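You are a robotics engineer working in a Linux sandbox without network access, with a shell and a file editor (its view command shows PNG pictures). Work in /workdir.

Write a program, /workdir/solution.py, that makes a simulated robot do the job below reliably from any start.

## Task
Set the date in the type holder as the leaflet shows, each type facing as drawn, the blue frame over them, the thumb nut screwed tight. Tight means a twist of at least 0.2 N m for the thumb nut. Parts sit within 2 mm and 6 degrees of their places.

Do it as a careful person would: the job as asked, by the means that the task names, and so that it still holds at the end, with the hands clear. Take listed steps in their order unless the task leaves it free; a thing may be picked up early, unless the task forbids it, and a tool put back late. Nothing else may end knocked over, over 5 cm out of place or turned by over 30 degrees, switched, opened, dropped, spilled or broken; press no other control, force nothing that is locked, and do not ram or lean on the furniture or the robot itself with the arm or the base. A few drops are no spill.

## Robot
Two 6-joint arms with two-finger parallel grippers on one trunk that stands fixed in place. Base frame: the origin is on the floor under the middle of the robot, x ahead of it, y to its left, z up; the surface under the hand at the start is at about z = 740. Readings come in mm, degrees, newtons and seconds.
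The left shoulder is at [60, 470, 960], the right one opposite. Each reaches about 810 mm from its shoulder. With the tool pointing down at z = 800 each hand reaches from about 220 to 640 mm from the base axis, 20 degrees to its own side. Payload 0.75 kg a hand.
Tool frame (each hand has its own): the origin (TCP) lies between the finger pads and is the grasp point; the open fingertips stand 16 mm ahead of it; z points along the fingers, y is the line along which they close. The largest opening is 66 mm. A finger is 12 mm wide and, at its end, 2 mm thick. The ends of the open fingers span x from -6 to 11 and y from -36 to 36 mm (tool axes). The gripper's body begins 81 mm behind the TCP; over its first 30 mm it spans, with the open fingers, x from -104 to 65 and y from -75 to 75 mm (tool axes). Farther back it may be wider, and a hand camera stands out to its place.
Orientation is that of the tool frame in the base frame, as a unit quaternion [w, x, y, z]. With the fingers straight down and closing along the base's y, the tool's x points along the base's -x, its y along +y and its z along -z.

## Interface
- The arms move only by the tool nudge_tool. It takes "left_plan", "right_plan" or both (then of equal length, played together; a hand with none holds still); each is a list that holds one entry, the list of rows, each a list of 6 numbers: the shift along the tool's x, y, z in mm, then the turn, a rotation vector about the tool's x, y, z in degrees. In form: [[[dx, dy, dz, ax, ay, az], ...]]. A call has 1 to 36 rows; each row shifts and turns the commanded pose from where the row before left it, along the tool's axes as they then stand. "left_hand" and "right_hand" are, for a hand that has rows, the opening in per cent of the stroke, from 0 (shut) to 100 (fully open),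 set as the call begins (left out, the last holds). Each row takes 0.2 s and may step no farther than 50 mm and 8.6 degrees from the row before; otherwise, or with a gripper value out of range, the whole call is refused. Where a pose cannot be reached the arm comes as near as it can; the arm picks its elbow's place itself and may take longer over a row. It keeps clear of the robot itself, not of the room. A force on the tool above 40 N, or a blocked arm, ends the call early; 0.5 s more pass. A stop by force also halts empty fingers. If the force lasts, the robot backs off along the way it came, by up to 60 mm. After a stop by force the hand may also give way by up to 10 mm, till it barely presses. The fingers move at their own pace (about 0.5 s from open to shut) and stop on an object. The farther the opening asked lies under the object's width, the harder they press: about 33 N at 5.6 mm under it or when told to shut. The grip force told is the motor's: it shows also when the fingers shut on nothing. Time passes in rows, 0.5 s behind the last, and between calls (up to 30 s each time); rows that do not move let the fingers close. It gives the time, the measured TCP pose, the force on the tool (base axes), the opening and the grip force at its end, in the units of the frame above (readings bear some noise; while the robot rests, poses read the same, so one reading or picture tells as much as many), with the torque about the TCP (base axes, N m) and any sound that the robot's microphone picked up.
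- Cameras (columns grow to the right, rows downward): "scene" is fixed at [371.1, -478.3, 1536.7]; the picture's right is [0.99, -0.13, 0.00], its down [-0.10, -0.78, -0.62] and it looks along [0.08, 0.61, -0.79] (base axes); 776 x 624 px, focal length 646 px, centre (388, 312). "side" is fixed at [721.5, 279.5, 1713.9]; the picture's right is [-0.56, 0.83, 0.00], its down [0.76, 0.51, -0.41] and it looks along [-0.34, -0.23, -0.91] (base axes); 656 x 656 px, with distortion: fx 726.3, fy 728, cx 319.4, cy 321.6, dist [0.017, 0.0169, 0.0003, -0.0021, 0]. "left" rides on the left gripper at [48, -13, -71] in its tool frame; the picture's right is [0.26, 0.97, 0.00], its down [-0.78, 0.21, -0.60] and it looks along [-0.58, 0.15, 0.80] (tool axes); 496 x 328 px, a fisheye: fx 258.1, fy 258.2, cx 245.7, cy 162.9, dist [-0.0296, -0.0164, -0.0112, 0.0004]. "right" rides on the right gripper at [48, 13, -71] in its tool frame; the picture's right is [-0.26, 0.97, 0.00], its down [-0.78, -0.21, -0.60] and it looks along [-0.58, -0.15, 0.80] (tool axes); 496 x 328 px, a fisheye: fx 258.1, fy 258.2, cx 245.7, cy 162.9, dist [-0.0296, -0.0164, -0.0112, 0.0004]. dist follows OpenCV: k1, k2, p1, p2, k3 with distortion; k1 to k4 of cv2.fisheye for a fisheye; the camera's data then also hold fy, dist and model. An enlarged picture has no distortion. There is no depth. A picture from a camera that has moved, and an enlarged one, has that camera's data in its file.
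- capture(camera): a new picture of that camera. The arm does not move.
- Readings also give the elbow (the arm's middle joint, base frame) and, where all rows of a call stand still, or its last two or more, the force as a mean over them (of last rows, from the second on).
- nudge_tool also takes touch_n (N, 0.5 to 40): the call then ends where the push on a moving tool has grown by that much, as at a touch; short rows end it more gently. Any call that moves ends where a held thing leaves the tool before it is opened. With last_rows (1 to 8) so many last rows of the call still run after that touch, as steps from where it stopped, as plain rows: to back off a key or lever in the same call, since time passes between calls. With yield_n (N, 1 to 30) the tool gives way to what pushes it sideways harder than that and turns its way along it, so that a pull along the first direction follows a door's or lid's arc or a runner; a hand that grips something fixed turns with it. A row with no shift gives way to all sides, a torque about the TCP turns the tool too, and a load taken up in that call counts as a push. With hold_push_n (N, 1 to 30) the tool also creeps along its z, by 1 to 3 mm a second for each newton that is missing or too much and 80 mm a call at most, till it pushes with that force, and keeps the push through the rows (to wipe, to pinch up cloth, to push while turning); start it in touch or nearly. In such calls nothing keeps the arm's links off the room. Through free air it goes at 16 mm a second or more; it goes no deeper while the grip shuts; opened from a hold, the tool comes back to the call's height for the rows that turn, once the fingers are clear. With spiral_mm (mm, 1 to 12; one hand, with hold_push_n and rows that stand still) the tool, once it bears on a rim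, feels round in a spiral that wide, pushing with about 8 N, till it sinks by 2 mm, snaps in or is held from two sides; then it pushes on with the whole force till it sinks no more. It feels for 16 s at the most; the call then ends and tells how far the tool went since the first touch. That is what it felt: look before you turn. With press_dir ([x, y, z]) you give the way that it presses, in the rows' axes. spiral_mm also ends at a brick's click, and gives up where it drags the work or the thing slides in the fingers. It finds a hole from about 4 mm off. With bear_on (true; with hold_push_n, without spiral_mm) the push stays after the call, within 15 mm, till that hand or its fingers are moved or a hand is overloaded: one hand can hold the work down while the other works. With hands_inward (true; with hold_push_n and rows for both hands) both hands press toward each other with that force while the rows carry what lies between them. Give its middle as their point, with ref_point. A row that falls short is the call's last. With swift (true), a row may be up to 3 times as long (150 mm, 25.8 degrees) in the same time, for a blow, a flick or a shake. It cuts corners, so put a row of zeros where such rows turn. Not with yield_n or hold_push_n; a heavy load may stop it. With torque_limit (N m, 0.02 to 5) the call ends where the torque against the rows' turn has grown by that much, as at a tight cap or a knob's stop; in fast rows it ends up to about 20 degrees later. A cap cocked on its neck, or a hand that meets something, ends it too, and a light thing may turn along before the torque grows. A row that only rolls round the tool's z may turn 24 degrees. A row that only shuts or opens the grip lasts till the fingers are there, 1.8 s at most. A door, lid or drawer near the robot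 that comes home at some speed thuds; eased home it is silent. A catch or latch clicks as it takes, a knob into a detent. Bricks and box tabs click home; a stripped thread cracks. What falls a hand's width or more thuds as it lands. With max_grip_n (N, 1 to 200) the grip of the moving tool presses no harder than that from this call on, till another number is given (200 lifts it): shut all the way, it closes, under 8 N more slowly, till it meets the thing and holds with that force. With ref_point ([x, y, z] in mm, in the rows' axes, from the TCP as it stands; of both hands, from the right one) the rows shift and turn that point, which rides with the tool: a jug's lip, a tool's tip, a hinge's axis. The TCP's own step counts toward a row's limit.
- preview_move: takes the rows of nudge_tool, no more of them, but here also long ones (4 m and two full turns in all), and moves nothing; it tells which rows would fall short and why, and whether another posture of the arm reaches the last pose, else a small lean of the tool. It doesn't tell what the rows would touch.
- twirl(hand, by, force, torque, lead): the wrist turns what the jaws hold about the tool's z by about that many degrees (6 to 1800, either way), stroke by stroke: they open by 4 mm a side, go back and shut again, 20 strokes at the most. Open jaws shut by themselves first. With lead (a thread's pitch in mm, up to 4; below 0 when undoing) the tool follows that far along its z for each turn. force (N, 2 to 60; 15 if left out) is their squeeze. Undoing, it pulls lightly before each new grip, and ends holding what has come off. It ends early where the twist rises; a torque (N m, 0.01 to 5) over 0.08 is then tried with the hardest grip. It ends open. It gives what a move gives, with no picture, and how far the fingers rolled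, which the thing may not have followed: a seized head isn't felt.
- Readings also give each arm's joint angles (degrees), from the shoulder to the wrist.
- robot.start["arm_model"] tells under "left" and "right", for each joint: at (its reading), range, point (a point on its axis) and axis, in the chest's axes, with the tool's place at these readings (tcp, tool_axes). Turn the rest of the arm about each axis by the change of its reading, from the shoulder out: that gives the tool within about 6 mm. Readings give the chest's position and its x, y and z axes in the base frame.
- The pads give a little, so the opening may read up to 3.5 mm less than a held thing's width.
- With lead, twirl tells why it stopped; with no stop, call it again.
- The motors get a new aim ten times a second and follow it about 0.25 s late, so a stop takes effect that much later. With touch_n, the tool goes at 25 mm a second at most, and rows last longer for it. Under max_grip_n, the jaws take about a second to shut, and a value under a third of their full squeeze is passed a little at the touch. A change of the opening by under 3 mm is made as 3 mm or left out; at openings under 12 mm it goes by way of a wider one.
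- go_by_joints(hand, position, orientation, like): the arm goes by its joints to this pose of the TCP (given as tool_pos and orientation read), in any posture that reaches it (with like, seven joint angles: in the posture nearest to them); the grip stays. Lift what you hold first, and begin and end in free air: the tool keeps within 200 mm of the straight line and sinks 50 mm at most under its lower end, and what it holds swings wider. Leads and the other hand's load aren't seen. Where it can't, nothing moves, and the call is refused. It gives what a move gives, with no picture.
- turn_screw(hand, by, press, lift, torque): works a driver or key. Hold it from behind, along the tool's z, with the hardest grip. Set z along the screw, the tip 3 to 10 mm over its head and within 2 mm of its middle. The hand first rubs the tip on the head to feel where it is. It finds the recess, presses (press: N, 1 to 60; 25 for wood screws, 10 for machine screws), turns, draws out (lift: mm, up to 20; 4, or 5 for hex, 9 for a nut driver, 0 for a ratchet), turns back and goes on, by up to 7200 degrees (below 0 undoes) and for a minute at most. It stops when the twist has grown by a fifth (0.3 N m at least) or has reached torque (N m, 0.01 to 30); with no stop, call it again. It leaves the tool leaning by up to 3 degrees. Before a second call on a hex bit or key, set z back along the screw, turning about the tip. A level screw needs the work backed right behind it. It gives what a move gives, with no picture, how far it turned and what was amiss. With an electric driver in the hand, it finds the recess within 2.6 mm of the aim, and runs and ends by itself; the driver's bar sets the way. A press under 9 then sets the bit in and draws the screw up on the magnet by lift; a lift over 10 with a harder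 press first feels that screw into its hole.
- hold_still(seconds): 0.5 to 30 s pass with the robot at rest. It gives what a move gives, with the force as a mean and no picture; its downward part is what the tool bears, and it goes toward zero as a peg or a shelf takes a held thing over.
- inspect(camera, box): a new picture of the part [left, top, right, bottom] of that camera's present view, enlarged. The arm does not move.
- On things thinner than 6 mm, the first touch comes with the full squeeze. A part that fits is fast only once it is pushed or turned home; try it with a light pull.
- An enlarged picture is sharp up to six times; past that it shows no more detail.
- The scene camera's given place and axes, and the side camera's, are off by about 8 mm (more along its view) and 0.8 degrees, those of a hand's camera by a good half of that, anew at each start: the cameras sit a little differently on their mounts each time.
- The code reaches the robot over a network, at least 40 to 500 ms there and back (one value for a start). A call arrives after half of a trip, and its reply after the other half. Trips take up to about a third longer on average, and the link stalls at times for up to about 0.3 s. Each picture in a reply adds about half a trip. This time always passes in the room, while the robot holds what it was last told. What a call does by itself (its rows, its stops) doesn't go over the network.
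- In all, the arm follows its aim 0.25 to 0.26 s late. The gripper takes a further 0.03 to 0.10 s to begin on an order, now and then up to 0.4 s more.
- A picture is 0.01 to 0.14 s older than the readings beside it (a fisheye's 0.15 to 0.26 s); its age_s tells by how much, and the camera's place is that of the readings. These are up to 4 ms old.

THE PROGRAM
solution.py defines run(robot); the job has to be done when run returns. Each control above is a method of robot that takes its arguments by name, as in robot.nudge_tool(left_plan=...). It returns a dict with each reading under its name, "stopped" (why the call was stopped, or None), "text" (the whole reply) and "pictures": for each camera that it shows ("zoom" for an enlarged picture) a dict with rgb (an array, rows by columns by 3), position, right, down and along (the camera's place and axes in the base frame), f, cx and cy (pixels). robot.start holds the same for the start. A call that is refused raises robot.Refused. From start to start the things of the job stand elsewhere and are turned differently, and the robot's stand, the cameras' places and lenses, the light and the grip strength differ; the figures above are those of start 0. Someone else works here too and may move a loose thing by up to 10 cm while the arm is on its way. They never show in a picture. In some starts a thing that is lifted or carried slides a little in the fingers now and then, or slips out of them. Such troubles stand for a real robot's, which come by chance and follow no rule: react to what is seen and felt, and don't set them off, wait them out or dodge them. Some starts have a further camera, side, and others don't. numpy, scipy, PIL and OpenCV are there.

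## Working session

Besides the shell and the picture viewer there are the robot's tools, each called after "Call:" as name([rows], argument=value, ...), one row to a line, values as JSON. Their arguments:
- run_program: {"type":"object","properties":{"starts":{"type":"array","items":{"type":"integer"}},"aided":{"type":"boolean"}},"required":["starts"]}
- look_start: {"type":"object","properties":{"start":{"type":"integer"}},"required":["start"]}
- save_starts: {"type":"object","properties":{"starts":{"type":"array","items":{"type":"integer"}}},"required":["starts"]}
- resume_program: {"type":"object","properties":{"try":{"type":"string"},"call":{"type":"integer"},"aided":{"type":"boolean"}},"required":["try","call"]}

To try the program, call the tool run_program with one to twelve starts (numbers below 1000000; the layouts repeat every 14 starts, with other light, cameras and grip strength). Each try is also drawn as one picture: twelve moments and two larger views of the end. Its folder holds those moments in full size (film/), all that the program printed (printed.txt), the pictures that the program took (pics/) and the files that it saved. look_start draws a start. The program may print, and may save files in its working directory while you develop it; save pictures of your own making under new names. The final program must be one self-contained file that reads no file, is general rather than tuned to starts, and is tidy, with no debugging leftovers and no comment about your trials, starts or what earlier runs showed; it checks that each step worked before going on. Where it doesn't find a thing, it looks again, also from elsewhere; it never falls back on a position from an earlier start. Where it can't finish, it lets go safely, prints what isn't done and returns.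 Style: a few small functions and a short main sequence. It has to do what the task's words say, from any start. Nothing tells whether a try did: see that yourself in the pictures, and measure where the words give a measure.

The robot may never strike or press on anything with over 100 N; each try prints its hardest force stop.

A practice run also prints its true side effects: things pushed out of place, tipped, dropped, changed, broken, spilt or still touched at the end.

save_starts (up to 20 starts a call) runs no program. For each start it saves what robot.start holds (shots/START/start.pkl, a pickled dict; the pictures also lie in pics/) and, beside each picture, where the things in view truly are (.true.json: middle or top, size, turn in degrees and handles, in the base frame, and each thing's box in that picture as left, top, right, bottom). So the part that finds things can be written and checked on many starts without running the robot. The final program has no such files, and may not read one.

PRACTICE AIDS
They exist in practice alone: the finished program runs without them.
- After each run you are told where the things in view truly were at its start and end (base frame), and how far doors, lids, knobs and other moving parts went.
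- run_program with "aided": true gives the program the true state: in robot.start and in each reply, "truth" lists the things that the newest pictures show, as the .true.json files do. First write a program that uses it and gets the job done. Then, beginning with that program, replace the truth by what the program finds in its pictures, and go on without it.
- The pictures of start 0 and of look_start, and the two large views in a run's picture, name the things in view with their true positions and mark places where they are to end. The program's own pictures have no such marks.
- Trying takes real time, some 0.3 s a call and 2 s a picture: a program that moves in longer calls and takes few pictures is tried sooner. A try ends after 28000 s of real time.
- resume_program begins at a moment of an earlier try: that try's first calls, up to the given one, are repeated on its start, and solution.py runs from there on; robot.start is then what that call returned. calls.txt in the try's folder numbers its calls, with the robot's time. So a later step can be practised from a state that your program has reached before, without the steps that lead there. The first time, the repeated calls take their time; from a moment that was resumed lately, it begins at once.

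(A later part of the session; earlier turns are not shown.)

Call:
run_program(starts=[154,155,156,157,158,159,160,161], aided=true)

```text
start 154: the program ran to its end; ended at 1278 s after 658 calls; force stops 0; side effects: none; picture: runs/057_start154/film.png
truly, at the start (base frame, mm): type holder middle [415.0, 55.0, 761.0], turned 174.0 degrees; figure one type middle [605.0, -212.0, 755.0], turned -118.0 degrees; letter kay type middle [422.0, -39.0, 755.0], turned 62.0 degrees; figure two type middle [591.0, -92.0, 755.0], turned 170.0 degrees; figure seven type middle [472.0, 137.0, 755.0], turned 54.0 degrees; figure two type middle [335.0, -227.0, 755.0], turned -83.0 degrees; blue clamp frame middle [455.0, 361.0, 758.0], turned -74.0 degrees; thumb nut middle [604.0, 60.0, 746.0], turned -75.0 degrees; frame rest middle [455.0, 361.0, 748.0], turned -74.0 degrees; figure five type middle [476.0, -76.0, 763.0], turned -90.0 degrees; type board middle [505.0, -145.0, 744.0], turned -90.0 degrees; figure three type middle [534.0, -145.0, 763.0], turned -90.0 degrees
truly, at the end (base frame, mm): type holder middle [414.0, 65.0, 761.0], turned 166.0 degrees; figure one type middle [383.0, 73.0, 767.0], turned 165.0 degrees; letter kay type middle [425.0, 62.0, 767.0], turned 166.0 degrees; figure two type middle [401.0, 68.0, 767.0], turned 166.0 degrees; figure seven type middle [357.0, 80.0, 767.0], turned 166.0 degrees; figure two type middle [339.0, 85.0, 767.0], turned 166.0 degrees; blue clamp frame middle [382.0, 74.0, 768.0], turned -14.0 degrees; thumb nut middle [297.0, 95.0, 776.0], turned 80.0 degrees; frame rest middle [455.0, 361.0, 748.0], turned -74.0 degrees
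Setback: a part is not where it was.
Setback: the part did not come down on the table.
Setback: a part is not where it was.
Setback: dropped on purpose.
The date is set, the frame is on and the nut is tight.

start 155: the program ran to its end; ended at 1342 s after 690 calls; force stops 0; side effects: none; picture: runs/057_start155/film.png
truly, at the start (base frame, mm): type holder middle [341.0, 176.0, 761.0], turned 75.0 degrees; figure one type middle [517.0, -346.0, 748.0], turned 115.0 degrees; letter kay type middle [692.0, -298.0, 755.0], turned 157.0 degrees; figure two type middle [348.0, -372.0, 755.0], turned 0.0 degrees; figure seven type middle [435.0, -176.0, 760.0], turned -122.0 degrees; figure two type middle [291.0, -31.0, 755.0], turned -166.0 degrees; blue clamp frame middle [507.0, 304.0, 758.0], turned -86.0 degrees; thumb nut middle [540.0, 108.0, 746.0], turned -6.0 degrees; figure five type middle [481.0, -154.0, 763.0], turned -102.0 degrees; frame rest middle [507.0, 304.0, 748.0], turned -86.0 degrees; type board middle [496.0, -227.0, 744.0], turned -102.0 degrees; figure three type middle [524.0, -233.0, 763.0], turned -102.0 degrees; blue dosing cup middle [515.0, 470.0, 758.0], turned -90.0 degrees; date type leaflet middle [719.0, -41.0, 873.0], turned -88.0 degrees; blue dosing cup middle [440.0, 515.0, 758.0], turned -90.0 degrees; steel hopper middle [625.0, 450.0, 786.0], turned -90.0 degrees
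truly, at the end (base frame, mm): type holder middle [334.0, 179.0, 761.0], turned 80.0 degrees; figure one type middle [340.0, 210.0, 767.0], turned 81.0 degrees; letter kay type middle [332.0, 167.0, 767.0], turned 80.0 degrees; figure two type middle [348.0, 254.0, 767.0], turned 80.0 degrees; figure seven type middle [344.0, 236.0, 767.0], turned 80.0 degrees; figure two type middle [336.0, 191.0, 767.0], turned 80.0 degrees; blue clamp frame middle [340.0, 210.0, 768.0], turned -100.0 degrees; thumb nut middle [355.0, 298.0, 776.0], turned 32.0 degrees
Setback: a part is not where it was.
Setback: dropped on purpose.
Setback: dropped on purpose.
Setback: dropped on purpose.
The date is set, the frame is on and the nut is tight.

start 156: the program ran to its end; ended at 1522 s after 823 calls; force stops 0; side effects: none; picture: runs/057_start156/film.png
truly, at the start (base frame, mm): type holder middle [425.0, 73.0, 761.0], turned 32.0 degrees; figure one type middle [602.0, 17.0, 755.0], turned -12.0 degrees; letter kay type middle [410.0, -174.0, 755.0], turned -169.0 degrees; figure two type middle [674.0, -309.0, 755.0], turned 83.0 degrees; figure seven type middle [515.0, -122.0, 755.0], turned 102.0 degrees; figure two type middle [318.0, -144.0, 755.0], turned -2.0 degrees; blue clamp frame middle [605.0, 285.0, 758.0], turned -91.0 degrees; thumb nut middle [467.0, 247.0, 746.0], turned -150.0 degrees; figure five type middle [476.0, -176.0, 763.0], turned -90.0 degrees; figure three type middle [534.0, -245.0, 763.0], turned -90.0 degrees; type board middle [505.0, -245.0, 744.0], turned -90.0 degrees; frame rest middle [605.0, 285.0, 748.0], turned -91.0 degrees
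truly, at the end (base frame, mm): type holder middle [419.0, 79.0, 761.0], turned 38.0 degrees; figure one type middle [444.0, 99.0, 767.0], turned 38.0 degrees; letter kay type middle [410.0, 72.0, 767.0], turned 38.0 degrees; figure two type middle [429.0, 87.0, 767.0], turned 38.0 degrees; figure seven type middle [466.0, 115.0, 767.0], turned 38.0 degrees; figure two type middle [480.0, 127.0, 767.0], turned 38.0 degrees; blue clamp frame middle [444.0, 100.0, 768.0], turned -142.0 degrees; thumb nut middle [514.0, 154.0, 776.0], turned 141.0 degrees; figure five type middle [474.0, -177.0, 763.0], turned -89.0 degrees
Setback: dropped on purpose.
Setback: dropped on purpose.
Setback: dropped on purpose.
Setback: a part is not where it was.
Setback: the right arm was stopped: stopped in row 10 (right hand): the held thing left the tool; the commanded pose is now the measured one.
The date is set, the frame is on and the nut is tight.

start 157: the program ran to its end; ended at 1425 s after 690 calls; force stops 0; side effects: none; picture: runs/057_start157/film.png
truly, at the start (base frame, mm): type holder middle [338.0, 169.0, 761.0], turned 61.0 degrees; figure one type middle [621.0, -396.0, 755.0], turned -112.0 degrees; letter kay type middle [419.0, -416.0, 755.0], turned -76.0 degrees; figure two type middle [391.0, -262.0, 755.0], turned -138.0 degrees; figure seven type middle [554.0, -157.0, 755.0], turned -73.0 degrees; figure two type middle [454.0, -370.0, 763.0], turned -28.0 degrees; blue clamp frame middle [576.0, 237.0, 758.0], turned -100.0 degrees; thumb nut middle [508.0, -12.0, 746.0], turned 127.0 degrees; figure five type middle [456.0, -220.0, 763.0], turned -84.0 degrees; figure three type middle [521.0, -282.0, 763.0], turned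 -84.0 degrees; type board middle [492.0, -285.0, 744.0], turned -84.0 degrees; frame rest middle [576.0, 237.0, 748.0], turned -100.0 degrees
truly, at the end (base frame, mm): type holder middle [332.0, 174.0, 761.0], turned 67.0 degrees; figure one type middle [344.0, 203.0, 767.0], turned 68.0 degrees; letter kay type middle [327.0, 163.0, 767.0], turned 67.0 degrees; figure two type middle [361.0, 245.0, 767.0], turned 68.0 degrees; figure seven type middle [355.0, 227.0, 767.0], turned 68.0 degrees; figure two type middle [337.0, 186.0, 767.0], turned 68.0 degrees; blue clamp frame middle [344.0, 204.0, 768.0], turned -113.0 degrees; thumb nut middle [379.0, 285.0, 776.0], turned -41.0 degrees; figure five type middle [456.0, -220.0, 763.0], turned -84.0 degrees; type board middle [492.0, -285.0, 744.0], turned -84.0 degrees
Setback: a part is not where it was.
Setback: dropped on purpose.
Setback: dropped on purpose.
The date is set, the frame is on and the nut is tight.

start 158: the program ran to its end; ended at 1238 s after 596 calls; force stops 0; side effects: none; picture: runs/057_start158/film.png
truly, at the start (base frame, mm): type holder middle [314.0, 30.0, 761.0], turned -70.0 degrees; figure one type middle [392.0, -282.0, 755.0], turned -47.0 degrees; letter kay type middle [315.0, -251.0, 755.0], turned 9.0 degrees; figure two type middle [476.0, -405.0, 755.0], turned -103.0 degrees; figure seven type middle [553.0, 25.0, 755.0], turned 87.0 degrees; figure two type middle [417.0, -102.0, 755.0], turned -111.0 degrees; blue clamp frame middle [482.0, 244.0, 758.0], turned -59.0 degrees; thumb nut middle [604.0, 89.0, 746.0], turned 114.0 degrees; frame rest middle [482.0, 244.0, 748.0], turned -59.0 degrees; figure five type middle [476.0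, -176.0, 763.0], turned -90.0 degrees; type board middle [505.0, -245.0, 744.0], turned -90.0 degrees; figure three type middle [534.0, -245.0, 763.0], turned -90.0 degrees
truly, at the end (base frame, mm): type holder middle [305.0, 26.0, 761.0], turned -77.0 degrees; figure one type middle [312.0, -4.0, 767.0], turned -77.0 degrees; letter kay type middle [303.0, 38.0, 767.0], turned -77.0 degrees; figure two type middle [322.0, -49.0, 767.0], turned -77.0 degrees; figure seven type middle [318.0, -31.0, 767.0], turned -78.0 degrees; figure two type middle [308.0, 14.0, 767.0], turned -77.0 degrees; blue clamp frame middle [312.0, -6.0, 768.0], turned -78.0 degrees; thumb nut middle [332.0, -92.0, 776.0], turned -123.0 degrees
Setback: a part is not where it was.
Setback: the hand did not get to the part.
Setback: dropped on purpose.
Setback: dropped on purpose.
Setback: dropped on purpose.
The date is set, the frame is on and the nut is tight.

start 159: the program ran to its end; ended at 2005 s after 954 calls; force stops 0; side effects: none; picture: runs/057_start159/film.png
truly, at the start (base frame, mm): type holder middle [485.0, 165.0, 761.0], turned -89.0 degrees; figure one type middle [610.0, 65.0, 755.0], turned 35.0 degrees; letter kay type middle [458.0, -165.0, 755.0], turned -150.0 degrees; figure two type middle [345.0, -30.0, 755.0], turned -138.0 degrees; figure seven type middle [562.0, 134.0, 755.0], turned 158.0 degrees; figure two type middle [647.0, -184.0, 755.0], turned 3.0 degrees; blue clamp frame middle [582.0, 358.0, 758.0], turned -104.0 degrees; thumb nut middle [382.0, 151.0, 746.0], turned 63.0 degrees; figure five type middle [526.0, -76.0, 763.0], turned -90.0 degrees; type board middle [555.0, -145.0, 744.0], turned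 -90.0 degrees; figure three type middle [584.0, -145.0, 763.0], turned -90.0 degrees; frame rest middle [582.0, 358.0, 748.0], turned -104.0 degrees
truly, at the end (base frame, mm): type holder middle [459.0, 194.0, 761.0], turned -95.0 degrees; figure one type middle [456.0, 162.0, 767.0], turned -95.0 degrees; letter kay type middle [460.0, 206.0, 767.0], turned -95.0 degrees; figure two type middle [453.0, 117.0, 767.0], turned -95.0 degrees; figure seven type middle [454.0, 136.0, 767.0], turned -95.0 degrees; figure two type middle [458.0, 181.0, 767.0], turned -94.0 degrees; blue clamp frame middle [456.0, 161.0, 768.0], turned 85.0 degrees; thumb nut middle [449.0, 74.0, 776.0], turned -144.0 degrees
Setback: dropped on purpose.
Setback: a part is not where it was.
Setback: dropped on purpose.
Setback: dropped on purpose.
Setback: a part is not where it was.
Setback: a part is not where it was.
Setback: a part is not where it was.
Setback: a part is not where it was.
The date is set, the frame is on and the nut is tight.

start 160: the program ran to its end; ended at 683 s after 437 calls; force stops 0; side effects: none; picture: runs/057_start160/film.png
truly, at the start (base frame, mm): type holder middle [418.0, 153.0, 761.0], turned -178.0 degrees; figure one type middle [438.0, 33.0, 755.0], turned -66.0 degrees; letter kay type middle [297.0, -36.0, 755.0], turned -87.0 degrees; figure two type middle [616.0, -165.0, 755.0], turned -132.0 degrees; figure seven type middle [336.0, -131.0, 755.0], turned -86.0 degrees; figure two type middle [553.0, 19.0, 755.0], turned 106.0 degrees; blue clamp frame middle [440.0, 383.0, 758.0], turned -96.0 degrees; thumb nut middle [512.0, 88.0, 746.0], turned 104.0 degrees; frame rest middle [440.0, 383.0, 748.0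], turned -96.0 degrees; figure five type middle [476.0, -126.0, 763.0], turned -90.0 degrees; blue dosing cup middle [515.0, 570.0, 758.0], turned -90.0 degrees; type board middle [505.0, -195.0, 744.0], turned -90.0 degrees; figure three type middle [534.0, -195.0, 763.0], turned -90.0 degrees; blue dosing cup middle [440.0, 615.0, 758.0], turned -90.0 degrees; steel hopper middle [625.0, 550.0, 786.0], turned -90.0 degrees
truly, at the end (base frame, mm): type holder middle [418.0, 153.0, 761.0], turned -178.0 degrees; figure one type middle [438.0, 33.0, 755.0], turned -66.0 degrees; letter kay type middle [296.0, -31.0, 755.0], turned -102.0 degrees; figure two type middle [340.0, 150.0, 767.0], turned -178.0 degrees; figure seven type middle [230.0, -155.0, 753.0], turned 131.0 degrees; figure two type middle [553.0, 19.0, 755.0], turned 106.0 degrees; blue clamp frame middle [440.0, 383.0, 758.0], turned -96.0 degrees; thumb nut middle [512.0, 88.0, 746.0], turned 104.0 degrees; frame rest middle [440.0, 383.0, 748.0], turned -96.0 degrees
Setback: dropped on purpose.
Setback: dropped on purpose.
Setback: there is no way to reach the part and its seat.
Setback: dropped on purpose.
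Setback: there is no way to reach the part and its seat.
Setback: there is no way to reach the part and its seat.
Setback: there is no way to reach the part and its seat.
Setback: there is no way to reach the part and its seat.
Setback: there is no way to reach the part and its seat.
Setback: there is no way to reach the part and its seat.
Setback: there is no way to reach the part and its seat.
Setback: there is no way to reach the part and its seat.
Setback: there is no way to reach the part and its seat.
Setback: there is no way to reach the part and its seat.
Setback: there is no way to reach the part and its seat.
Setback: there is no way to reach the part and its seat.
Not done: type 7, type 1, type 2, type K, frame, thumb nut

start 161: the program ran to its end; ended at 858 s after 438 calls; force stops 0; side effects: none; picture: runs/057_start161/film.png
truly, at the start (base frame, mm): type holder middle [437.0, -65.0, 761.0], turned 173.0 degrees; figure one type middle [616.0, -64.0, 755.0], turned -126.0 degrees; letter kay type middle [720.0, -342.0, 755.0], turned -102.0 degrees; figure two type middle [418.0, -210.0, 755.0], turned 50.0 degrees; figure seven type middle [542.0, 9.0, 755.0], turned -83.0 degrees; figure two type middle [336.0, -244.0, 755.0], turned 110.0 degrees; blue clamp frame middle [567.0, 224.0, 758.0], turned -115.0 degrees; thumb nut middle [335.0, 135.0, 746.0], turned -64.0 degrees; figure five type middle [526.0, -226.0, 763.0], turned -90.0 degrees; frame rest middle [567.0, 224.0, 748.0], turned -115.0 degrees; type board middle [555.0, -295.0, 744.0], turned -90.0 degrees; figure three type middle [584.0, -295.0, 763.0], turned -90.0 degrees
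truly, at the end (base frame, mm): type holder middle [437.0, -54.0, 761.0], turned 166.0 degrees; figure one type middle [407.0, -47.0, 767.0], turned 165.0 degrees; letter kay type middle [449.0, -57.0, 767.0], turned 166.0 degrees; figure two type middle [425.0, -51.0, 767.0], turned 166.0 degrees; figure seven type middle [381.0, -39.0, 767.0], turned 165.0 degrees; figure two type middle [363.0, -35.0, 767.0], turned 165.0 degrees; blue clamp frame middle [406.0, -47.0, 768.0], turned 165.0 degrees; thumb nut middle [321.0, -24.0, 776.0], turned -63.0 degrees
The date is set, the frame is on and the nut is tight.
```

```bash
cd /workdir; ls; ls dev; wc -l dev/p*.py; cat solution.py | head -40
```

```text
__pycache__
dev
mont.py
picmap.py
pics
runs
shots
solution.py
start0
v
v_final_049.py
__pycache__
build.py
d146.py
d146b.py
d152.py
e1.py
e2.py
e3.py
ed.py
exp_full.py
fD.pkl
final.py
fit_finger.py
fit_holder.py
fit_parts.py
fl.py
flip_test.py
hv.pkl
hv2.pkl
id0.pkl
id22.pkl
kin.py
lg.sh
log.txt
main.py
mock.py
p1_geom.py
p2_vision.py
p3_arm.py
p4_survey.py
p5_plan.py
p6_work.py
p7_main.py
percept.py
py
s0.py
s1.py
s2.py
s3.py
sol_wrap.py
t1.py
t10.py
t2.py
t3.py
t4.py
t5.py
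t6.py
t7.py
t8.py
t9.py
tv.pkl
u1.py
u2.py
u3.py
u4.py
util.py
v1.py
vis.py
wrap.py
wrapper_solution.py
  320 dev/p1_geom.py
  206 dev/p2_vision.py
  264 dev/p3_arm.py
  231 dev/p4_survey.py
  222 dev/p5_plan.py
  281 dev/p6_work.py
  161 dev/p7_main.py
   10 dev/percept.py
 1695 total
import sys;sys.path.insert(0,'/workdir/dev')
from wrap import *
def run(robot):
    stress(robot)
```

```bash
cd /workdir; cat dev/p1_geom.py dev/p3_arm.py
```

```text
"""Sets the date 27.12 K in the type holder, lays the blue frame over it and tightens the thumb nut.

Lengths are in mm and angles in degrees; poses are 4 x 4 matrices in the base frame. The fixed cameras
find the parts roughly. Each grasp and each fit is steered by the hand's camera, which matches the
parts' edges to the shapes below. Parts that lie badly or far away are first set down in a better place.
"""
import collections
import contextlib
import functools
import itertools
from typing import NamedTuple

import cv2
import numpy as np
from scipy.spatial import ConvexHull
from scipy.spatial.transform import Rotation

TABLE, SIDE = 740.0, 380.0  # the table's height; how far to each side there is room to work
UP = np.array([0.0, 0.0, 1.0])
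# The leaflet's types in the order of its steps: the glyph and its pocket's place along the holder.
DATE = (("2", 44.5), ("7", 26.0), ("1", -1.05), ("2", -19.6), ("K", -44.6))
POCKET_FLOOR, FRAME_SEAT, NUT_SEAT, NUT_START, STUD_TOP, STUD_X = 12.0, 25.0, 30.0, 37.7, 41.3, 88.0
PITCH = 1.25
TIGHT, ENOUGH = 0.38, 0.24  # the twist in N m that the nut is given if the grip holds; the least that counts


class Failed(Exception):
    """A step did not work; the message says which."""


# ---------------------------------------------------------------- poses

def turn(x=0.0, y=0.0, z=0.0):
    T = np.eye(4)
    T[:3, :3] = Rotation.from_rotvec([x, y, z], degrees=True).as_matrix()
    return T


def shift(x=0.0, y=0.0, z=0.0):
    T = np.eye(4)
    T[:3, 3] = x, y, z
    return T


def as_pose(v):
    return shift(*v[:3]) @ turn(*v[3:])


def as_vector(T):
    return np.r_[T[:3, 3], Rotation.from_matrix(T[:3, :3]).as_rotvec(degrees=True)]


def carry(T, points):
    """Points (n x 3) moved by a pose, or by each of many poses."""
    return np.asarray(points, float) @ np.swapaxes(T[..., :3, :3], -1, -2) + T[..., None, :3, 3]


def placed(T, point):
    """The pose T with its origin put at a point."""
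    return shift(*(point - T[:3, 3])) @ T


def about(point, rotation):
    """A turn about a point."""
    return shift(*point) @ rotation @ shift(*-point)


def swing(a, b):
    """The shortest turn that takes direction a to direction b."""
    axis = np.cross(a, b)
    return turn(*unit(axis) * np.degrees(np.arctan2(norm(axis), np.dot(a, b))))


def levelled(T, point):
    """The pose turned about a point till the axis nearest to the vertical is vertical."""
    axis = max(np.vstack([T[:3, :3].T, -T[:3, :3].T]), key=lambda way: way[2])
    return about(point, swing(axis, UP)) @ T


def apart(A, B):
    """The distance and the angle between two poses."""
    v = as_vector(inv(A) @ B)
    return norm(v[:3]), norm(v[3:])


def norm(v):
    return np.linalg.norm(v, axis=-1)


def unit(v):
    return v / (norm(v)[..., None] + 1e-12)


inv = np.linalg.inv


# ---------------------------------------------------------------- shapes of the things

def line(*points):
    return list(zip(points, points[1:]))


def rectangle(x0, x1, y0, y1, z):
    return line((x0, y0, z), (x1, y0, z), (x1, y1, z), (x0, y1, z), (x0, y0, z))


def box_edges(x0, x1, y0, y1, z0, z1):
    posts = [((x, y, z0), (x, y, z1)) for x in (x0, x1) for y in (y0, y1)]
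    return rectangle(x0, x1, y0, y1, z0) + rectangle(x0, x1, y0, y1, z1) + posts


def box(x0, x1, y0, y1, z0, z1):
    return np.array(list(itertools.product((x0, x1), (y0, y1), (z0, z1))), float)


def arc(x, y, radius, start=0, end=360, steps=16):
    angles = np.radians(np.linspace(start, end, steps + 1))
    return list(zip(x + radius * np.cos(angles), y + radius * np.sin(angles)))


def ring(x, z, radius, steps=16):
    return [(u, v, z) for u, v in arc(x, 0, radius, steps=steps)]


def along(edges, spacing):
    """Points along straight edges, and the edges' directions there."""
    points, ways = [], []
    for a, b in np.array(edges, float):
        n = max(1, round(norm(b - a) / spacing))
        points += [a + (b - a) * (k + 0.5) / n for k in range(n)]
        ways += [unit(b - a)] * n
    return np.array(points), np.array(ways)


class Shape:
    """Edges that show in pictures, round rods whose outline shows, and convex solids that hide both."""

    def __init__(self, edges, solids, spacing, rods=(), twins=(np.eye(4),)):
        self.points, self.ways = along(edges, spacing)
        self.edges, self.spacing, self.rods, self.twins = np.array(edges, float), spacing, rods, twins
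        self.solids = [np.array(s, float) for s in solids]
        self.faces = [np.unique(ConvexHull(s).equations.round(5), axis=0) for s in self.solids]
        self.corners = np.vstack(self.solids)
        self.low, self.high = self.corners.min(0), self.corners.max(0)
        self.middle, self.radius = (self.low + self.high) / 2, norm(self.high - self.low) / 2
        struts = {tuple(sorted(map(tuple, s[list(pair)]))) for s in self.solids for face in ConvexHull(s).simplices
                  for pair in itertools.combinations(face, 2)}
        self.skin = np.unique(np.vstack([self.corners, along(list(struts), 14 if self.radius < 200 else 100)[0]]), axis=0)

    def distance(self, points):
        """Roughly how far points lie outside the solids."""
        return np.min([(points @ faces[:, :3].T + faces[:, 3]).max(-1) for faces in self.faces], axis=0)

    def hides(self, points, eye):
        hidden = np.zeros(len(points), bool)
        for faces in self.faces:
            start = points @ faces[:, :3].T + faces[:, 3] + 0.25
            slope = (eye - points) @ faces[:, :3].T + 1e-9
            enter = np.where(slope < 0, -start / slope, 0).max(1)
            leave = np.where(slope > 0, -start / slope, 1).min(1)
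            hidden |= np.maximum(enter, 0) < np.minimum(leave, 1)
        return hidden

    def seen_from(self, eye):
        """Points on the edges that show from a place, and the edges' directions there."""
        points, ways = self.points, self.ways
        for a, b, radius in self.rods:
            a, b = np.array(a, float), np.array(b, float)
            side = unit(np.cross(b - a, eye - a)) * radius
            p, w = along([(a + side, b + side), (a - side, b - side)], self.spacing)
            points, ways = np.vstack([points, p]), np.vstack([ways, w])
        shown = ~self.hides(points, eye)
        return points[shown], ways[shown]


def bulk(*solids):
    """A shape that only takes up room."""
    return Shape([((0, 0, 0), (0, 0, 1))], solids, 1.0)


def holder_shape():
    """The handle points along -x and the front, with the label, faces -y."""
    dot = (10.3, 14.55, -8.9, -4.2, 20.9, 40.6)
    edges = box_edges(*dot) + box_edges(-104, 104, -24.1, 24.1, 0, 24.5)[8:] + rectangle(-104, 104, -24.1, 24.1, 0)
    solids = [box(*dot), box(-104, 104, -24.1, 24.1, 0, POCKET_FLOOR - 2.5), box(-169, -112, -7, 7, 5, 20)]
    for s in (1, -1):
        edges += rectangle(72.4 * s, 104 * s, -24.1, 24.1, 24.5)
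        edges += [((-72.4, y * s, 21), (72.4, y * s, 21)) for y in (16, 24.1)]
        solids += [box(72.4 * s, 104 * s, -24.1, 24.1, 0, 24.5), box(-72.4, 72.4, 16 * s, 24.1 * s, 0, 21)]
    for x0, x1 in ((-71, -54.4), (-34.85, -29.35), (8.7, 16.2), (54.3, 71)):
        edges += rectangle(x0, x1, -14.55, 14.55, 20.9)
        solids.append(box(x0, x1, -14.55, 14.55, 0, 20.9))
    edges += line(*ring(STUD_X, STUD_TOP, 3.1, 10)) + line(*ring(-STUD_X, 36.2, 2.1, 8))
    solids += [box(85.5, 90.5, -2.5, 2.5, 24, 41), box(-90.5, -85.5, -2.5, 2.5, 24, 35)]
    rods = [((STUD_X, 0, 26), (STUD_X, 0, 39), 4), ((-STUD_X, 0, 26), (-STUD_X, 0, 32), 4),
            ((-120, 0, 12.7), (-160, 0, 12.7), 10.55)]
    return Shape(edges, solids, 2.5, rods)


def type_shape():
    foot, head = (-8, 8, -14, 14, 0, 12.7), (-7.85, 7.85, -9.95, 9.95, 12.7, 28.9)
    return Shape(box_edges(*foot) + box_edges(*head)[4:], [box(*foot), box(*head[:4], 12, 28.9)], 1.5)


def frame_shape():
    edges = []
    for z, s in itertools.product((0, 5), (1, -1)):
        edges += [((-98, 21 * s, z), (98, 21 * s, z)), ((104 * s, -15, z), (104 * s, 15, z)),
                  ((-55, 11.1 * s, z), (55, 11.1 * s, z)), ((55 * s, -11.1, z), (55 * s, 11.1, z))]
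    edges += line(*ring(STUD_X, 5, 4.6, 12)) + line(*ring(-STUD_X, 5, 4.6, 12))
    solids = [b for s in (1, -1) for b in (box(55 * s, 104 * s, -21, 21, 0, 5), box(-104, 104, 11.1 * s, 21 * s, 0, 5))]
    return Shape(edges, solids, 2.5, twins=(np.eye(4), turn(z=180)))


def nut_shape():
    angles = np.radians(np.arange(0, 361, 5))
    radii, edges = 14 - 1.3 * np.abs(np.cos(6 * angles)) ** 1.5, []
    for rim, face in ((1, 0), (11, 12)):
        edges += line(*[(r * np.cos(a), r * np.sin(a), rim) for r, a in zip(radii, angles)]) + line(*ring(0, face, 4.25, 20))
    twins = [turn(z=z) for z in range(0, 360, 30)]
    return Shape(edges, [ring(0, 0, 12.9, 12) + ring(0, 12, 12.9, 12)], 1.2, [((0, 0, 2), (0, 0, 10), 13.8)], twins)


def wooden_shape(*blocks):
    """The solids are a little lower than the blocks, as the fingertips may come down to them."""
    edges = [edge for block in blocks for edge in box_edges(*block)]
    return Shape(edges, [box(*block[:4], -6, block[5] - 2.5) for block in blocks], 4)


def leaflet_shape():
    """A sheet that leans back over its foot; its front faces -y."""
    sheet = [(-210, -96.5, 1), (210, -96.5, 1), (210, 56.5, 265), (-210, 56.5, 265)]
    return Shape(line(*sheet, sheet[0]), [sheet + [(-210, 96.5, 0), (210, 96.5, 0)]], 6)


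@functools.cache
def finger_shape(gap):
    """Both fingers in the tool's frame, with the edges of their outline as the hand's camera sees it."""
    edges, solids = [], []
    for s in (1, -1):
        def at(x, y, z):
            return x, s * (gap / 2 + y), z
        edges += line(at(-16.9, 3.86, -24), at(-3, 0, 16), at(6.95, 0, 16)) + line(at(6.95, 1.76, 16), at(13.05, 15.05, -14))
        solids.append([at(-3, 0, 16), at(6.95, 0, 16), at(-3, 1.76, 16), at(6.95, 1.76, 16),
                       at(-23, 5.5, -42), at(30, 5.5, -42), at(-13, 27.5, -42), at(18.8, 27.5, -42)])
    return Shape(edges, solids, 1.0)


@functools.cache
def hand_shape(gap):
    """The fingers, their carriers and the body."""
    carriers = [box(-32, 32, s * gap / 2, s * (gap / 2 + 44), -81, -42) for s in (1, -1)]
    return bulk(*finger_shape(gap).solids, *carriers, *BODY.solids)


HOLDER, TYPE, FRAME, NUT = holder_shape(), type_shape(), frame_shape(), nut_shape()
BOARD, LEAFLET = wooden_shape((-90, 90, -55, 55, 0, 8)), leaflet_shape()
REST = wooden_shape((-80, 80, -30, 30, 0, 4), (-75, -65, -15, 15, 4, 16), (65, 75, -15, 15, 4, 16))
BODY = bulk(box(28, 70, -36, 36, -110, -62), box(-108, 60, -78, 78, -200, -78))  # the hand's camera and the gripper's body
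UNKNOWN = bulk(box(-60, 60, -60, 60, 0, 100))  # the room that is left round a thing not made out

# The middle lines of the mirrored glyphs on a type's face.
GLYPHS = {
    "1": [[(3, 4), (-0.8, 7), (-0.8, -7)]],
    "2": [arc(0, 3.3, 4, 10, 215) + [(4.1, -7.1), (-4.1, -7.1)]],
    "3": [arc(0, 3.6, 3.5, 30, 270) + arc(0, -3.3, 3.8, 90, 325)],
    "5": [[(-4, 7.1), (3.3, 7.1)] + arc(0.3, -2.8, 4.3, 40, 320)],
    "7": [[(4, 7.1), (-4.4, 7.1), (1, -6.9)]],
    "K": [[(3.9, 7), (3.9, -7.1)], [(3.9, -1.6), (-4.4, 6.8)], [(0.8, 1), (-4.4, -7.1)]],
}


class Thing:
    def __init__(self, shape, pose, glyph=None):
        self.shape, self.pose, self.glyph = shape, pose, glyph
        self.doubted = False  # whether a hand's camera should have a look at it first

    @property
    def middle(self):
        return carry(self.pose, [self.shape.middle])[0]

    def hides(self, points, eye):
        back = inv(self.pose)
        return self.shape.hides(carry(back, points), carry(back, [eye])[0])


class Step(NamedTuple):
    name: str
    shape: Shape
    glyph: str
    seat: np.ndarray  # the part's pose in the holder's frame; the nut's where the thread begins


STEPS = [Step("type " + glyph, TYPE, glyph, shift(x, 0, POCKET_FLOOR)) for glyph, x in DATE]
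STEPS += [Step("frame", FRAME, None, shift(z=FRAME_SEAT)), Step("thumb nut", NUT, None, shift(STUD_X, 0, NUT_START))]
STAND = Thing(bulk(box(-300, 208, -700, 700, 0, 840)), np.eye(4))  # the robot's own
OTHER_KIT = Thing(bulk(box(0, 400, 0, 200, 0, 84)), shift(350, SIDE, TABLE))  # where another job's parts may stand


@functools.cache
def assembly(done):
    """The holder with the parts of that many steps in it."""
    parts = [(HOLDER, np.eye(4))] + [(step.shape, step.seat) for step in STEPS[:done]]
    edges = np.vstack([carry(pose, shape.edges) for shape, pose in parts])
    return Shape(edges, [carry(pose, solid) for shape, pose in parts for solid in shape.solids], 2.0, HOLDER.rods)


def clearance(shape, poses, things, floor=TABLE):
    """Roughly how far a shape at each of these poses stays from the things and above the floor, up to 30 mm."""
    least = np.minimum(carry(poses, shape.corners)[..., 2].min(1) - floor + 2.5, 30)
    for thing in [STAND, *things]:
        relative = inv(thing.pose) @ poses
        near = shape.distance(carry(inv(relative), [thing.shape.middle])[:, 0]) < thing.shape.radius + least
        if near.any():
            ours = thing.shape.distance(carry(relative[near], shape.skin)).min(1)
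            theirs = shape.distance(carry(inv(relative[near]), thing.shape.skin)).min(1)
            least[near] = np.min([least[near], ours, theirs], axis=0)
    return least


# ---------------------------------------------------------------- the arms

SHOULDER = {"left": np.array([60.0, 470.0, 960.0]), "right": np.array([60.0, -470.0, 960.0])}
UPPER_ARM, ARM_BEND, FOREARM, HAND = 305.9, 11.31, 300.0, 199.8
LOWEST_ELBOW = (302.0, 48.0)  # out from the shoulder and above it
JOINT_LOW, JOINT_HIGH = np.array([-174, -103, 12, -173, 5, -174]), np.array([174, 70, 176, 173, 125, 174])
STICTION = np.array([0.27, 0.65, 0.35, 0.05, 0.0, 0.35])  # how far a motor's aim must lead before its joint moves
LEARNING = np.array([0.3, 0.4, 0.3, 0.1, 0.1, 0.2])  # the share of a joint's miss that is taken to last
STROKE, TIP = 66.0, 16.0


def tool_pose(side, q):
    """The tool's pose for six joint angles: swivel, shoulder, elbow, roll, pitch, roll."""
    upper = shift(*SHOULDER[side]) @ turn(z=q[0]) @ turn(y=q[1] + ARM_BEND) @ shift(z=UPPER_ARM)
    fore = upper @ turn(y=q[2] - ARM_BEND) @ shift(z=FOREARM)
    return fore @ turn(z=q[3]) @ turn(y=q[4]) @ turn(z=q[5]) @ shift(z=HAND)


def joints(side, T):
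    """The joint angles for one tool pose or many. A pose too far away gives the stretched arm."""
    x, y, z = np.moveaxis(T[..., :3, 3] - HAND * T[..., :3, 2] - SHOULDER[side], -1, 0)
    d = np.clip(np.sqrt(x * x + y * y + z * z), 20, UPPER_ARM + FOREARM - 0.01)
    swivel = np.arctan2(y, x)
    upper = np.arctan2(np.hypot(x, y), z) - np.arccos((UPPER_ARM ** 2 + d * d - FOREARM ** 2) / (2 * UPPER_ARM * d))
    elbow = np.arccos((d * d - UPPER_ARM ** 2 - FOREARM ** 2) / (2 * UPPER_ARM * FOREARM))
    fore = Rotation.from_euler("ZY", np.stack([swivel, upper + elbow], -1).reshape(-1, 2)).as_matrix()
    M = np.swapaxes(fore, 1, 2).reshape(*x.shape, 3, 3) @ T[..., :3, :3]
    wrist = (np.arctan2(M[..., 1, 2], M[..., 0, 2]), np.arccos(np.clip(M[..., 2, 2], -1, 1)),
             np.arctan2(M[..., 2, 1], -M[..., 2, 0]))
    return np.degrees(np.stack([swivel, upper, elbow, *wrist], -1)) + [0, -ARM_BEND, ARM_BEND, 0, 0, 0]


def leeway(side, T):
    """By how many degrees the joints keep within their range at these poses, and by how many mm the wrist in reach."""
    q = joints(side, T)
    spare = np.minimum(q - JOINT_LOW, JOINT_HIGH - q)
    wrist = T[..., :3, 3] - HAND * T[..., :3, 2] - SHOULDER[side]
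    reach = FOREARM - np.hypot(norm(wrist[..., :2]) - LOWEST_ELBOW[0], wrist[..., 2] - LOWEST_ELBOW[1])
    return np.minimum(spare[..., [0, 2, 3, 4, 5]].min(-1), reach)


class Arm:
    """One arm with its hand and camera. It moves by the readings, corrected by a bearing on the holder."""

    def __init__(self, robot, side):
        self.robot, self.side, self.reply = robot, side, robot.start
        self.twist, self.offset = np.eye(4), np.zeros(3)  # take the tool's pose as read to the true one
        self.forget()
        self.load = self.origin = None  # the thing in the fingers, with its pose in the tool's frame; where it was taken
        self.setbacks = collections.Counter()  # how often each grasp has failed in this step
        self.wide = Picture(robot.start["pictures"][side])
        self.mount = self.given_mount = inv(self.reading) @ self.wide.pose
        self.calibrated = self.parked = False

    def forget(self):
        self.drift = np.zeros(6)  # how far the joints come to rest off their aim, beyond the usual sag
        self.aim = None  # the commanded pose, while it is known
        self.landmark = None  # where the holder stood at the last bearing

    @property
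    def reading(self):
        w, x, y, z = self.reply[self.side + "_orientation"]
        return as_pose(np.r_[self.reply[self.side + "_tool_pos"], Rotation.from_quat([x, y, z, w]).as_rotvec(degrees=True)])

    def believed(self, reading):
        return placed(self.twist @ reading, reading[:3, 3] + self.offset)

    def as_read(self, poses):
        read = inv(self.twist) @ poses
        read[..., :3, 3] = poses[..., :3, 3] - self.offset
        return read

    @property
    def pose(self):
        return self.believed(self.reading)

    @property
    def q(self):
        return joints(self.side, self.reading)

    @property
    def gap(self):
        return self.reply[self.side + "_finger_gap"]

    @property
    def fingers(self):
        return Thing(finger_shape(round(self.gap)), self.pose)

    def joints_for(self, pose):
        return np.clip(joints(self.side, self.as_read(pose)), JOINT_LOW, JOINT_HIGH)

    def sag(self, q):
        reach = np.sin(np.radians([q[1] + ARM_BEND, q[1] + q[2]]))
        return self.drift + [0, 0.75 * reach[0] + 0.55 * reach[1], 0.52 * reach[1], 0, 0, 0]

    def check(self, reply):
        """Takes in the reply to a move that should not have been stopped."""
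        self.reply = reply
        if reply["stopped"]:
            self.aim = None
            raise Failed(f"the {self.side} arm was stopped: {reply['stopped']}")

    def send(self, rows, **options):
        """Runs rows of steps along the tool's axes."""
        self.parked = False
        for k in range(0, len(rows), 36):
            self.check(self.robot.nudge_tool(**{self.side + "_plan": [rows[k:k + 36]]}, **options))

    def command(self, path, **options):
        """Sends the motors' aim through a list of joint angles."""
        if self.aim is None:
            self.regain_aim()
        poses, rows = [self.aim] + [tool_pose(self.side, q) for q in path], []
        for a, b in zip(poses, poses[1:]):
            step = as_vector(inv(a) @ b)
            n = int(max(norm(step[:3]) / 45, norm(step[3:]) / 8)) + 1
            rows += [as_vector(inv(as_pose(step * k / n)) @ as_pose(step * (k + 1) / n)).tolist() for k in range(n)]
        self.send(rows, **options)
        self.aim = poses[-1]

    def regain_aim(self):
        """Makes the commanded pose a known one again, inside the joints' ranges so that the arm keeps its posture."""
        aim = tool_pose(self.side, self.q - self.sag(self.q))
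        inward = unit(SHOULDER[self.side] - carry(aim, [(0, 0, -HAND)])[0])
        q = np.clip(joints(self.side, shift(*inward * 6 * (self.q[2] < 26)) @ aim), JOINT_LOW + 1, JOINT_HIGH - 1)
        aim = tool_pose(self.side, q)
        x, y, z, w = Rotation.from_matrix(aim[:3, :3]).as_quat().tolist()
        like = np.insert(q * ([-1, 1, 1, -1, 1, -1] if self.side == "left" else 1), 2, 0).tolist()
        self.check(self.robot.go_by_joints(hand=self.side, position=aim[:3, 3].tolist(), orientation=[w, x, y, z], like=like))
        self.aim = aim

    def follow(self, path, learn=True, **options):
        """Brings the joints themselves through a list of angles, leading each by its sag and its stiction."""
        steps = np.diff([self.q] + path, axis=0)
        moving = np.abs(steps.sum(0)) > 0.04
        lead = np.where(moving, np.sign(steps[len(steps) // 2:].sum(0)) * STICTION, 0)
        self.command([q + lead - self.sag(q) for q in path], **options)
        miss = self.q - path[-1]
        if np.abs(miss).max() > 2.5:  # a row may have fallen short
            self.aim = None
        elif learn:
            self.drift = np.clip(self.drift + LEARNING * np.clip(miss, -0.6, 0.6) * moving, -1.5, 1.5)

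    def relax(self):
        """Stops pressing on what the hand has met."""
        self.command([self.q - self.sag(self.q)])

    def haul(self, poses):
        """Goes through poses against friction, leading on by as much as the arm lags at the end."""
        path = np.array([self.joints_for(pose) for pose in poses])
        self.command([q - self.sag(q) for q in path])
        for _ in range(4):
            if apart(self.pose, poses[-1])[0] > 6:
                aim, lag = joints(self.side, self.aim), path[-1] - self.q
                self.command([aim + lag * share for share in np.linspace(0.1, 0.7, 5)])
        self.relax()

    def travel(self, pose, things):
        """Moves through free air by the joints, on the lowest arch that keeps clear of the things. A load is kept low."""
        start, end = self.q, self.joints_for(pose)
        n = int(max(apart(self.pose, pose)[0] / 22, np.abs(end - start).max() / 5)) + 3
        share = (1 - np.cos(np.linspace(0, np.pi, n + 1)))[:, None] / 2
        middle, paths, berth = tool_pose(self.side, (start + end) / 2), [], 14 if self.load else 28
        if self.load:
            middle[2, 3] = (self.reading[2, 3] + self.as_read(pose)[2, 3]) / 2
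        inward = unit((SHOULDER[self.side] - middle[:3, 3]) * [1, 1, 0])
        for up, back in ((0, 0), (12, 0), (25, 10), (50, 30), (90, 70), (120, 140)):
            arch = joints(self.side, shift(*(up * UP + back * inward)) @ middle) - (start + end) / 2
            path = start + (end - start) * share + arch * np.sin(np.pi * share)
            room = self.room(np.array([self.believed(tool_pose(self.side, q)) for q in path]), things)
            paths.append((min(room.min(), min(room[0], room[-1], berth) - 2) - up / 50, list(path[1:])))
        self.follow(max(paths, key=lambda path: path[0])[1])

    def room(self, poses, things):
        """How far the hand and its load stay from the things at these poses."""
        room = clearance(hand_shape(round(self.gap)), poses, things)
        return np.minimum(room, clearance(self.load.shape, poses @ self.load.pose, things)) if self.load else room

    def glide(self, pose, pace=8.0, **options):
        """Moves on a straight line."""
        start = self.pose
        step = as_vector(inv(start) @ pose)
        n = int(max(norm(step[:3]) / pace, norm(step[3:]) / 4)) + 1
        self.follow([self.joints_for(start @ as_pose(step * (k + 1) / n)) for k in range(n)], **options)

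    def settle(self, pose, within, point=(0, 0, TIP), tries=7):
        """Moves to a pose till a point of the tool is that near its place. The wrist alone does the last bit."""
        for _ in range(tries):
            now = self.pose
            miss = carry(pose, [point])[0] - carry(now, [point])[0]
            if norm(miss[:2]) < within and abs(miss[2]) < within + 0.7 and apart(now, pose)[1] < 0.7 + within:
                return True
            wrist = carry(now, [(0, 0, -HAND)])[0]
            aimed = swing(pose[:3, :3] @ np.add(point, (0, 0, HAND)), carry(pose, [point])[0] - wrist) @ pose
            aimed = placed(aimed, wrist) @ shift(z=HAND)
            short = carry(aimed, [point])[0] - carry(pose, [point])[0]
            if apart(aimed, pose)[1] < 0.6 and norm(short[:2]) < within / 2 and abs(short[2]) < within + 0.7:
                self.follow([self.joints_for(aimed)])
            else:
                self.glide(pose)
        return False

    def feel_round(self):
        """Presses the load down lightly and feels round for a way in."""
        options = {self.side + "_plan": [[[0.0] * 6] * 5], "press_dir": (-self.pose[2, :3]).tolist()}
        self.reply, self.aim = self.robot.nudge_tool(hold_push_n=8, spiral_mm=4, **options), None

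    def screw(self):
        """Rolls the tool on as far as the wrist goes, following the thread. Tells whether the twist rose and stopped it."""
        rows = [[0, 0, PITCH * 8 / 360, 0, 0, 8]] * int(np.clip((164 - self.q[5]) / 8, 1, 36))
        self.reply, self.aim = self.robot.nudge_tool(**{self.side + "_plan": [rows]}, torque_limit=0.2), None
        return "torque" in (self.reply["stopped"] or "")

    def roll(self):
        """Rolls the tool on a little. Returns the twist against that, which includes the wrist's friction."""
        self.send([[0, 0, 0, 0, 0, 1.5]] * 2 + [[0] * 6] * 3)
        self.aim = None
        return -self.reading[:3, 2] @ self.reply[self.side + "_ft_torque"]

    def park(self, things):
        """Folds the arm away over the robot's stand."""
        self.travel(self.believed(tool_pose(self.side, [80 if self.side == "right" else -80, -30, 135, 0, 75, 0])), things)
        self.parked = True

    def grip(self, gap):
        """Opens or shuts the fingers where the hand is."""
        self.send([[0.0] * 6] * 5, **{self.side + "_hand": float(np.clip(100 * gap / STROKE, 0, 100))})

    def look(self, point=None, radius=None):
        """The hand camera's whole view, or that within a radius of a point, enlarged."""
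        self.wide.pose = self.pose @ self.mount
        if point is None:
            return Picture(self.robot.capture(camera=self.side)["pictures"][self.side], self.wide.pose)
        return enlarge(self.robot, self.side, self.wide, point, radius)

    def calibrate(self):
        """Finds how the camera sits on its mount from the open fingertips in its picture."""
        self.mount, open_fingers = self.given_mount, finger_shape.__wrapped__(self.gap)
        open_fingers.faces = []
        picture = self.look(carry(self.pose, [(0, 0, 8)])[0], 48)
        poses = [shift(*picture.pose[:3, 2] * d) @ self.pose for d in range(-16, 17, 2)]
        starts, shrink = slide_onto_edges(picture, open_fingers, poses, 16, keep=9)
        starts = [placed(self.pose, carry(start, [(0, 0, TIP)])[0]) @ shift(z=-TIP) for start in starts]
        seen, found = max((fit_edges(picture, open_fingers, start, (), 3 * shrink + 2, PARALLEL)
                           for start in starts), key=lambda fit: fit[1], default=(None, 0))
        if found > 0.7:
            self.mount, self.calibrated = inv(seen) @ picture.pose, found > 0.96
        note("calibrate", self.side, found)

    def register(self, seen, known):
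        """Corrects the tool's pose, given that a thing at a known pose was seen at another."""
        true = known @ inv(seen) @ self.pose
        self.twist, self.offset = placed(true @ inv(self.reading), np.zeros(3)), true[:3, 3] - self.reading[:3, 3]
        STAND.pose = shift(*self.offset)


def enlarge(robot, camera, wide, point, radius):
    """An enlarged picture of what a camera shows within a radius of a point."""
    half = np.clip(radius * wide.scale(point), wide.size[0] / 14, wide.size[1] / 2 - 1)
    middle = np.clip(wide.pixels(point), half, wide.size - half)
    corners = np.r_[middle - half, middle + half].round().astype(int).tolist()
    return Picture(robot.inspect(camera=camera, box=corners)["pictures"]["zoom"], wide.pose)
```

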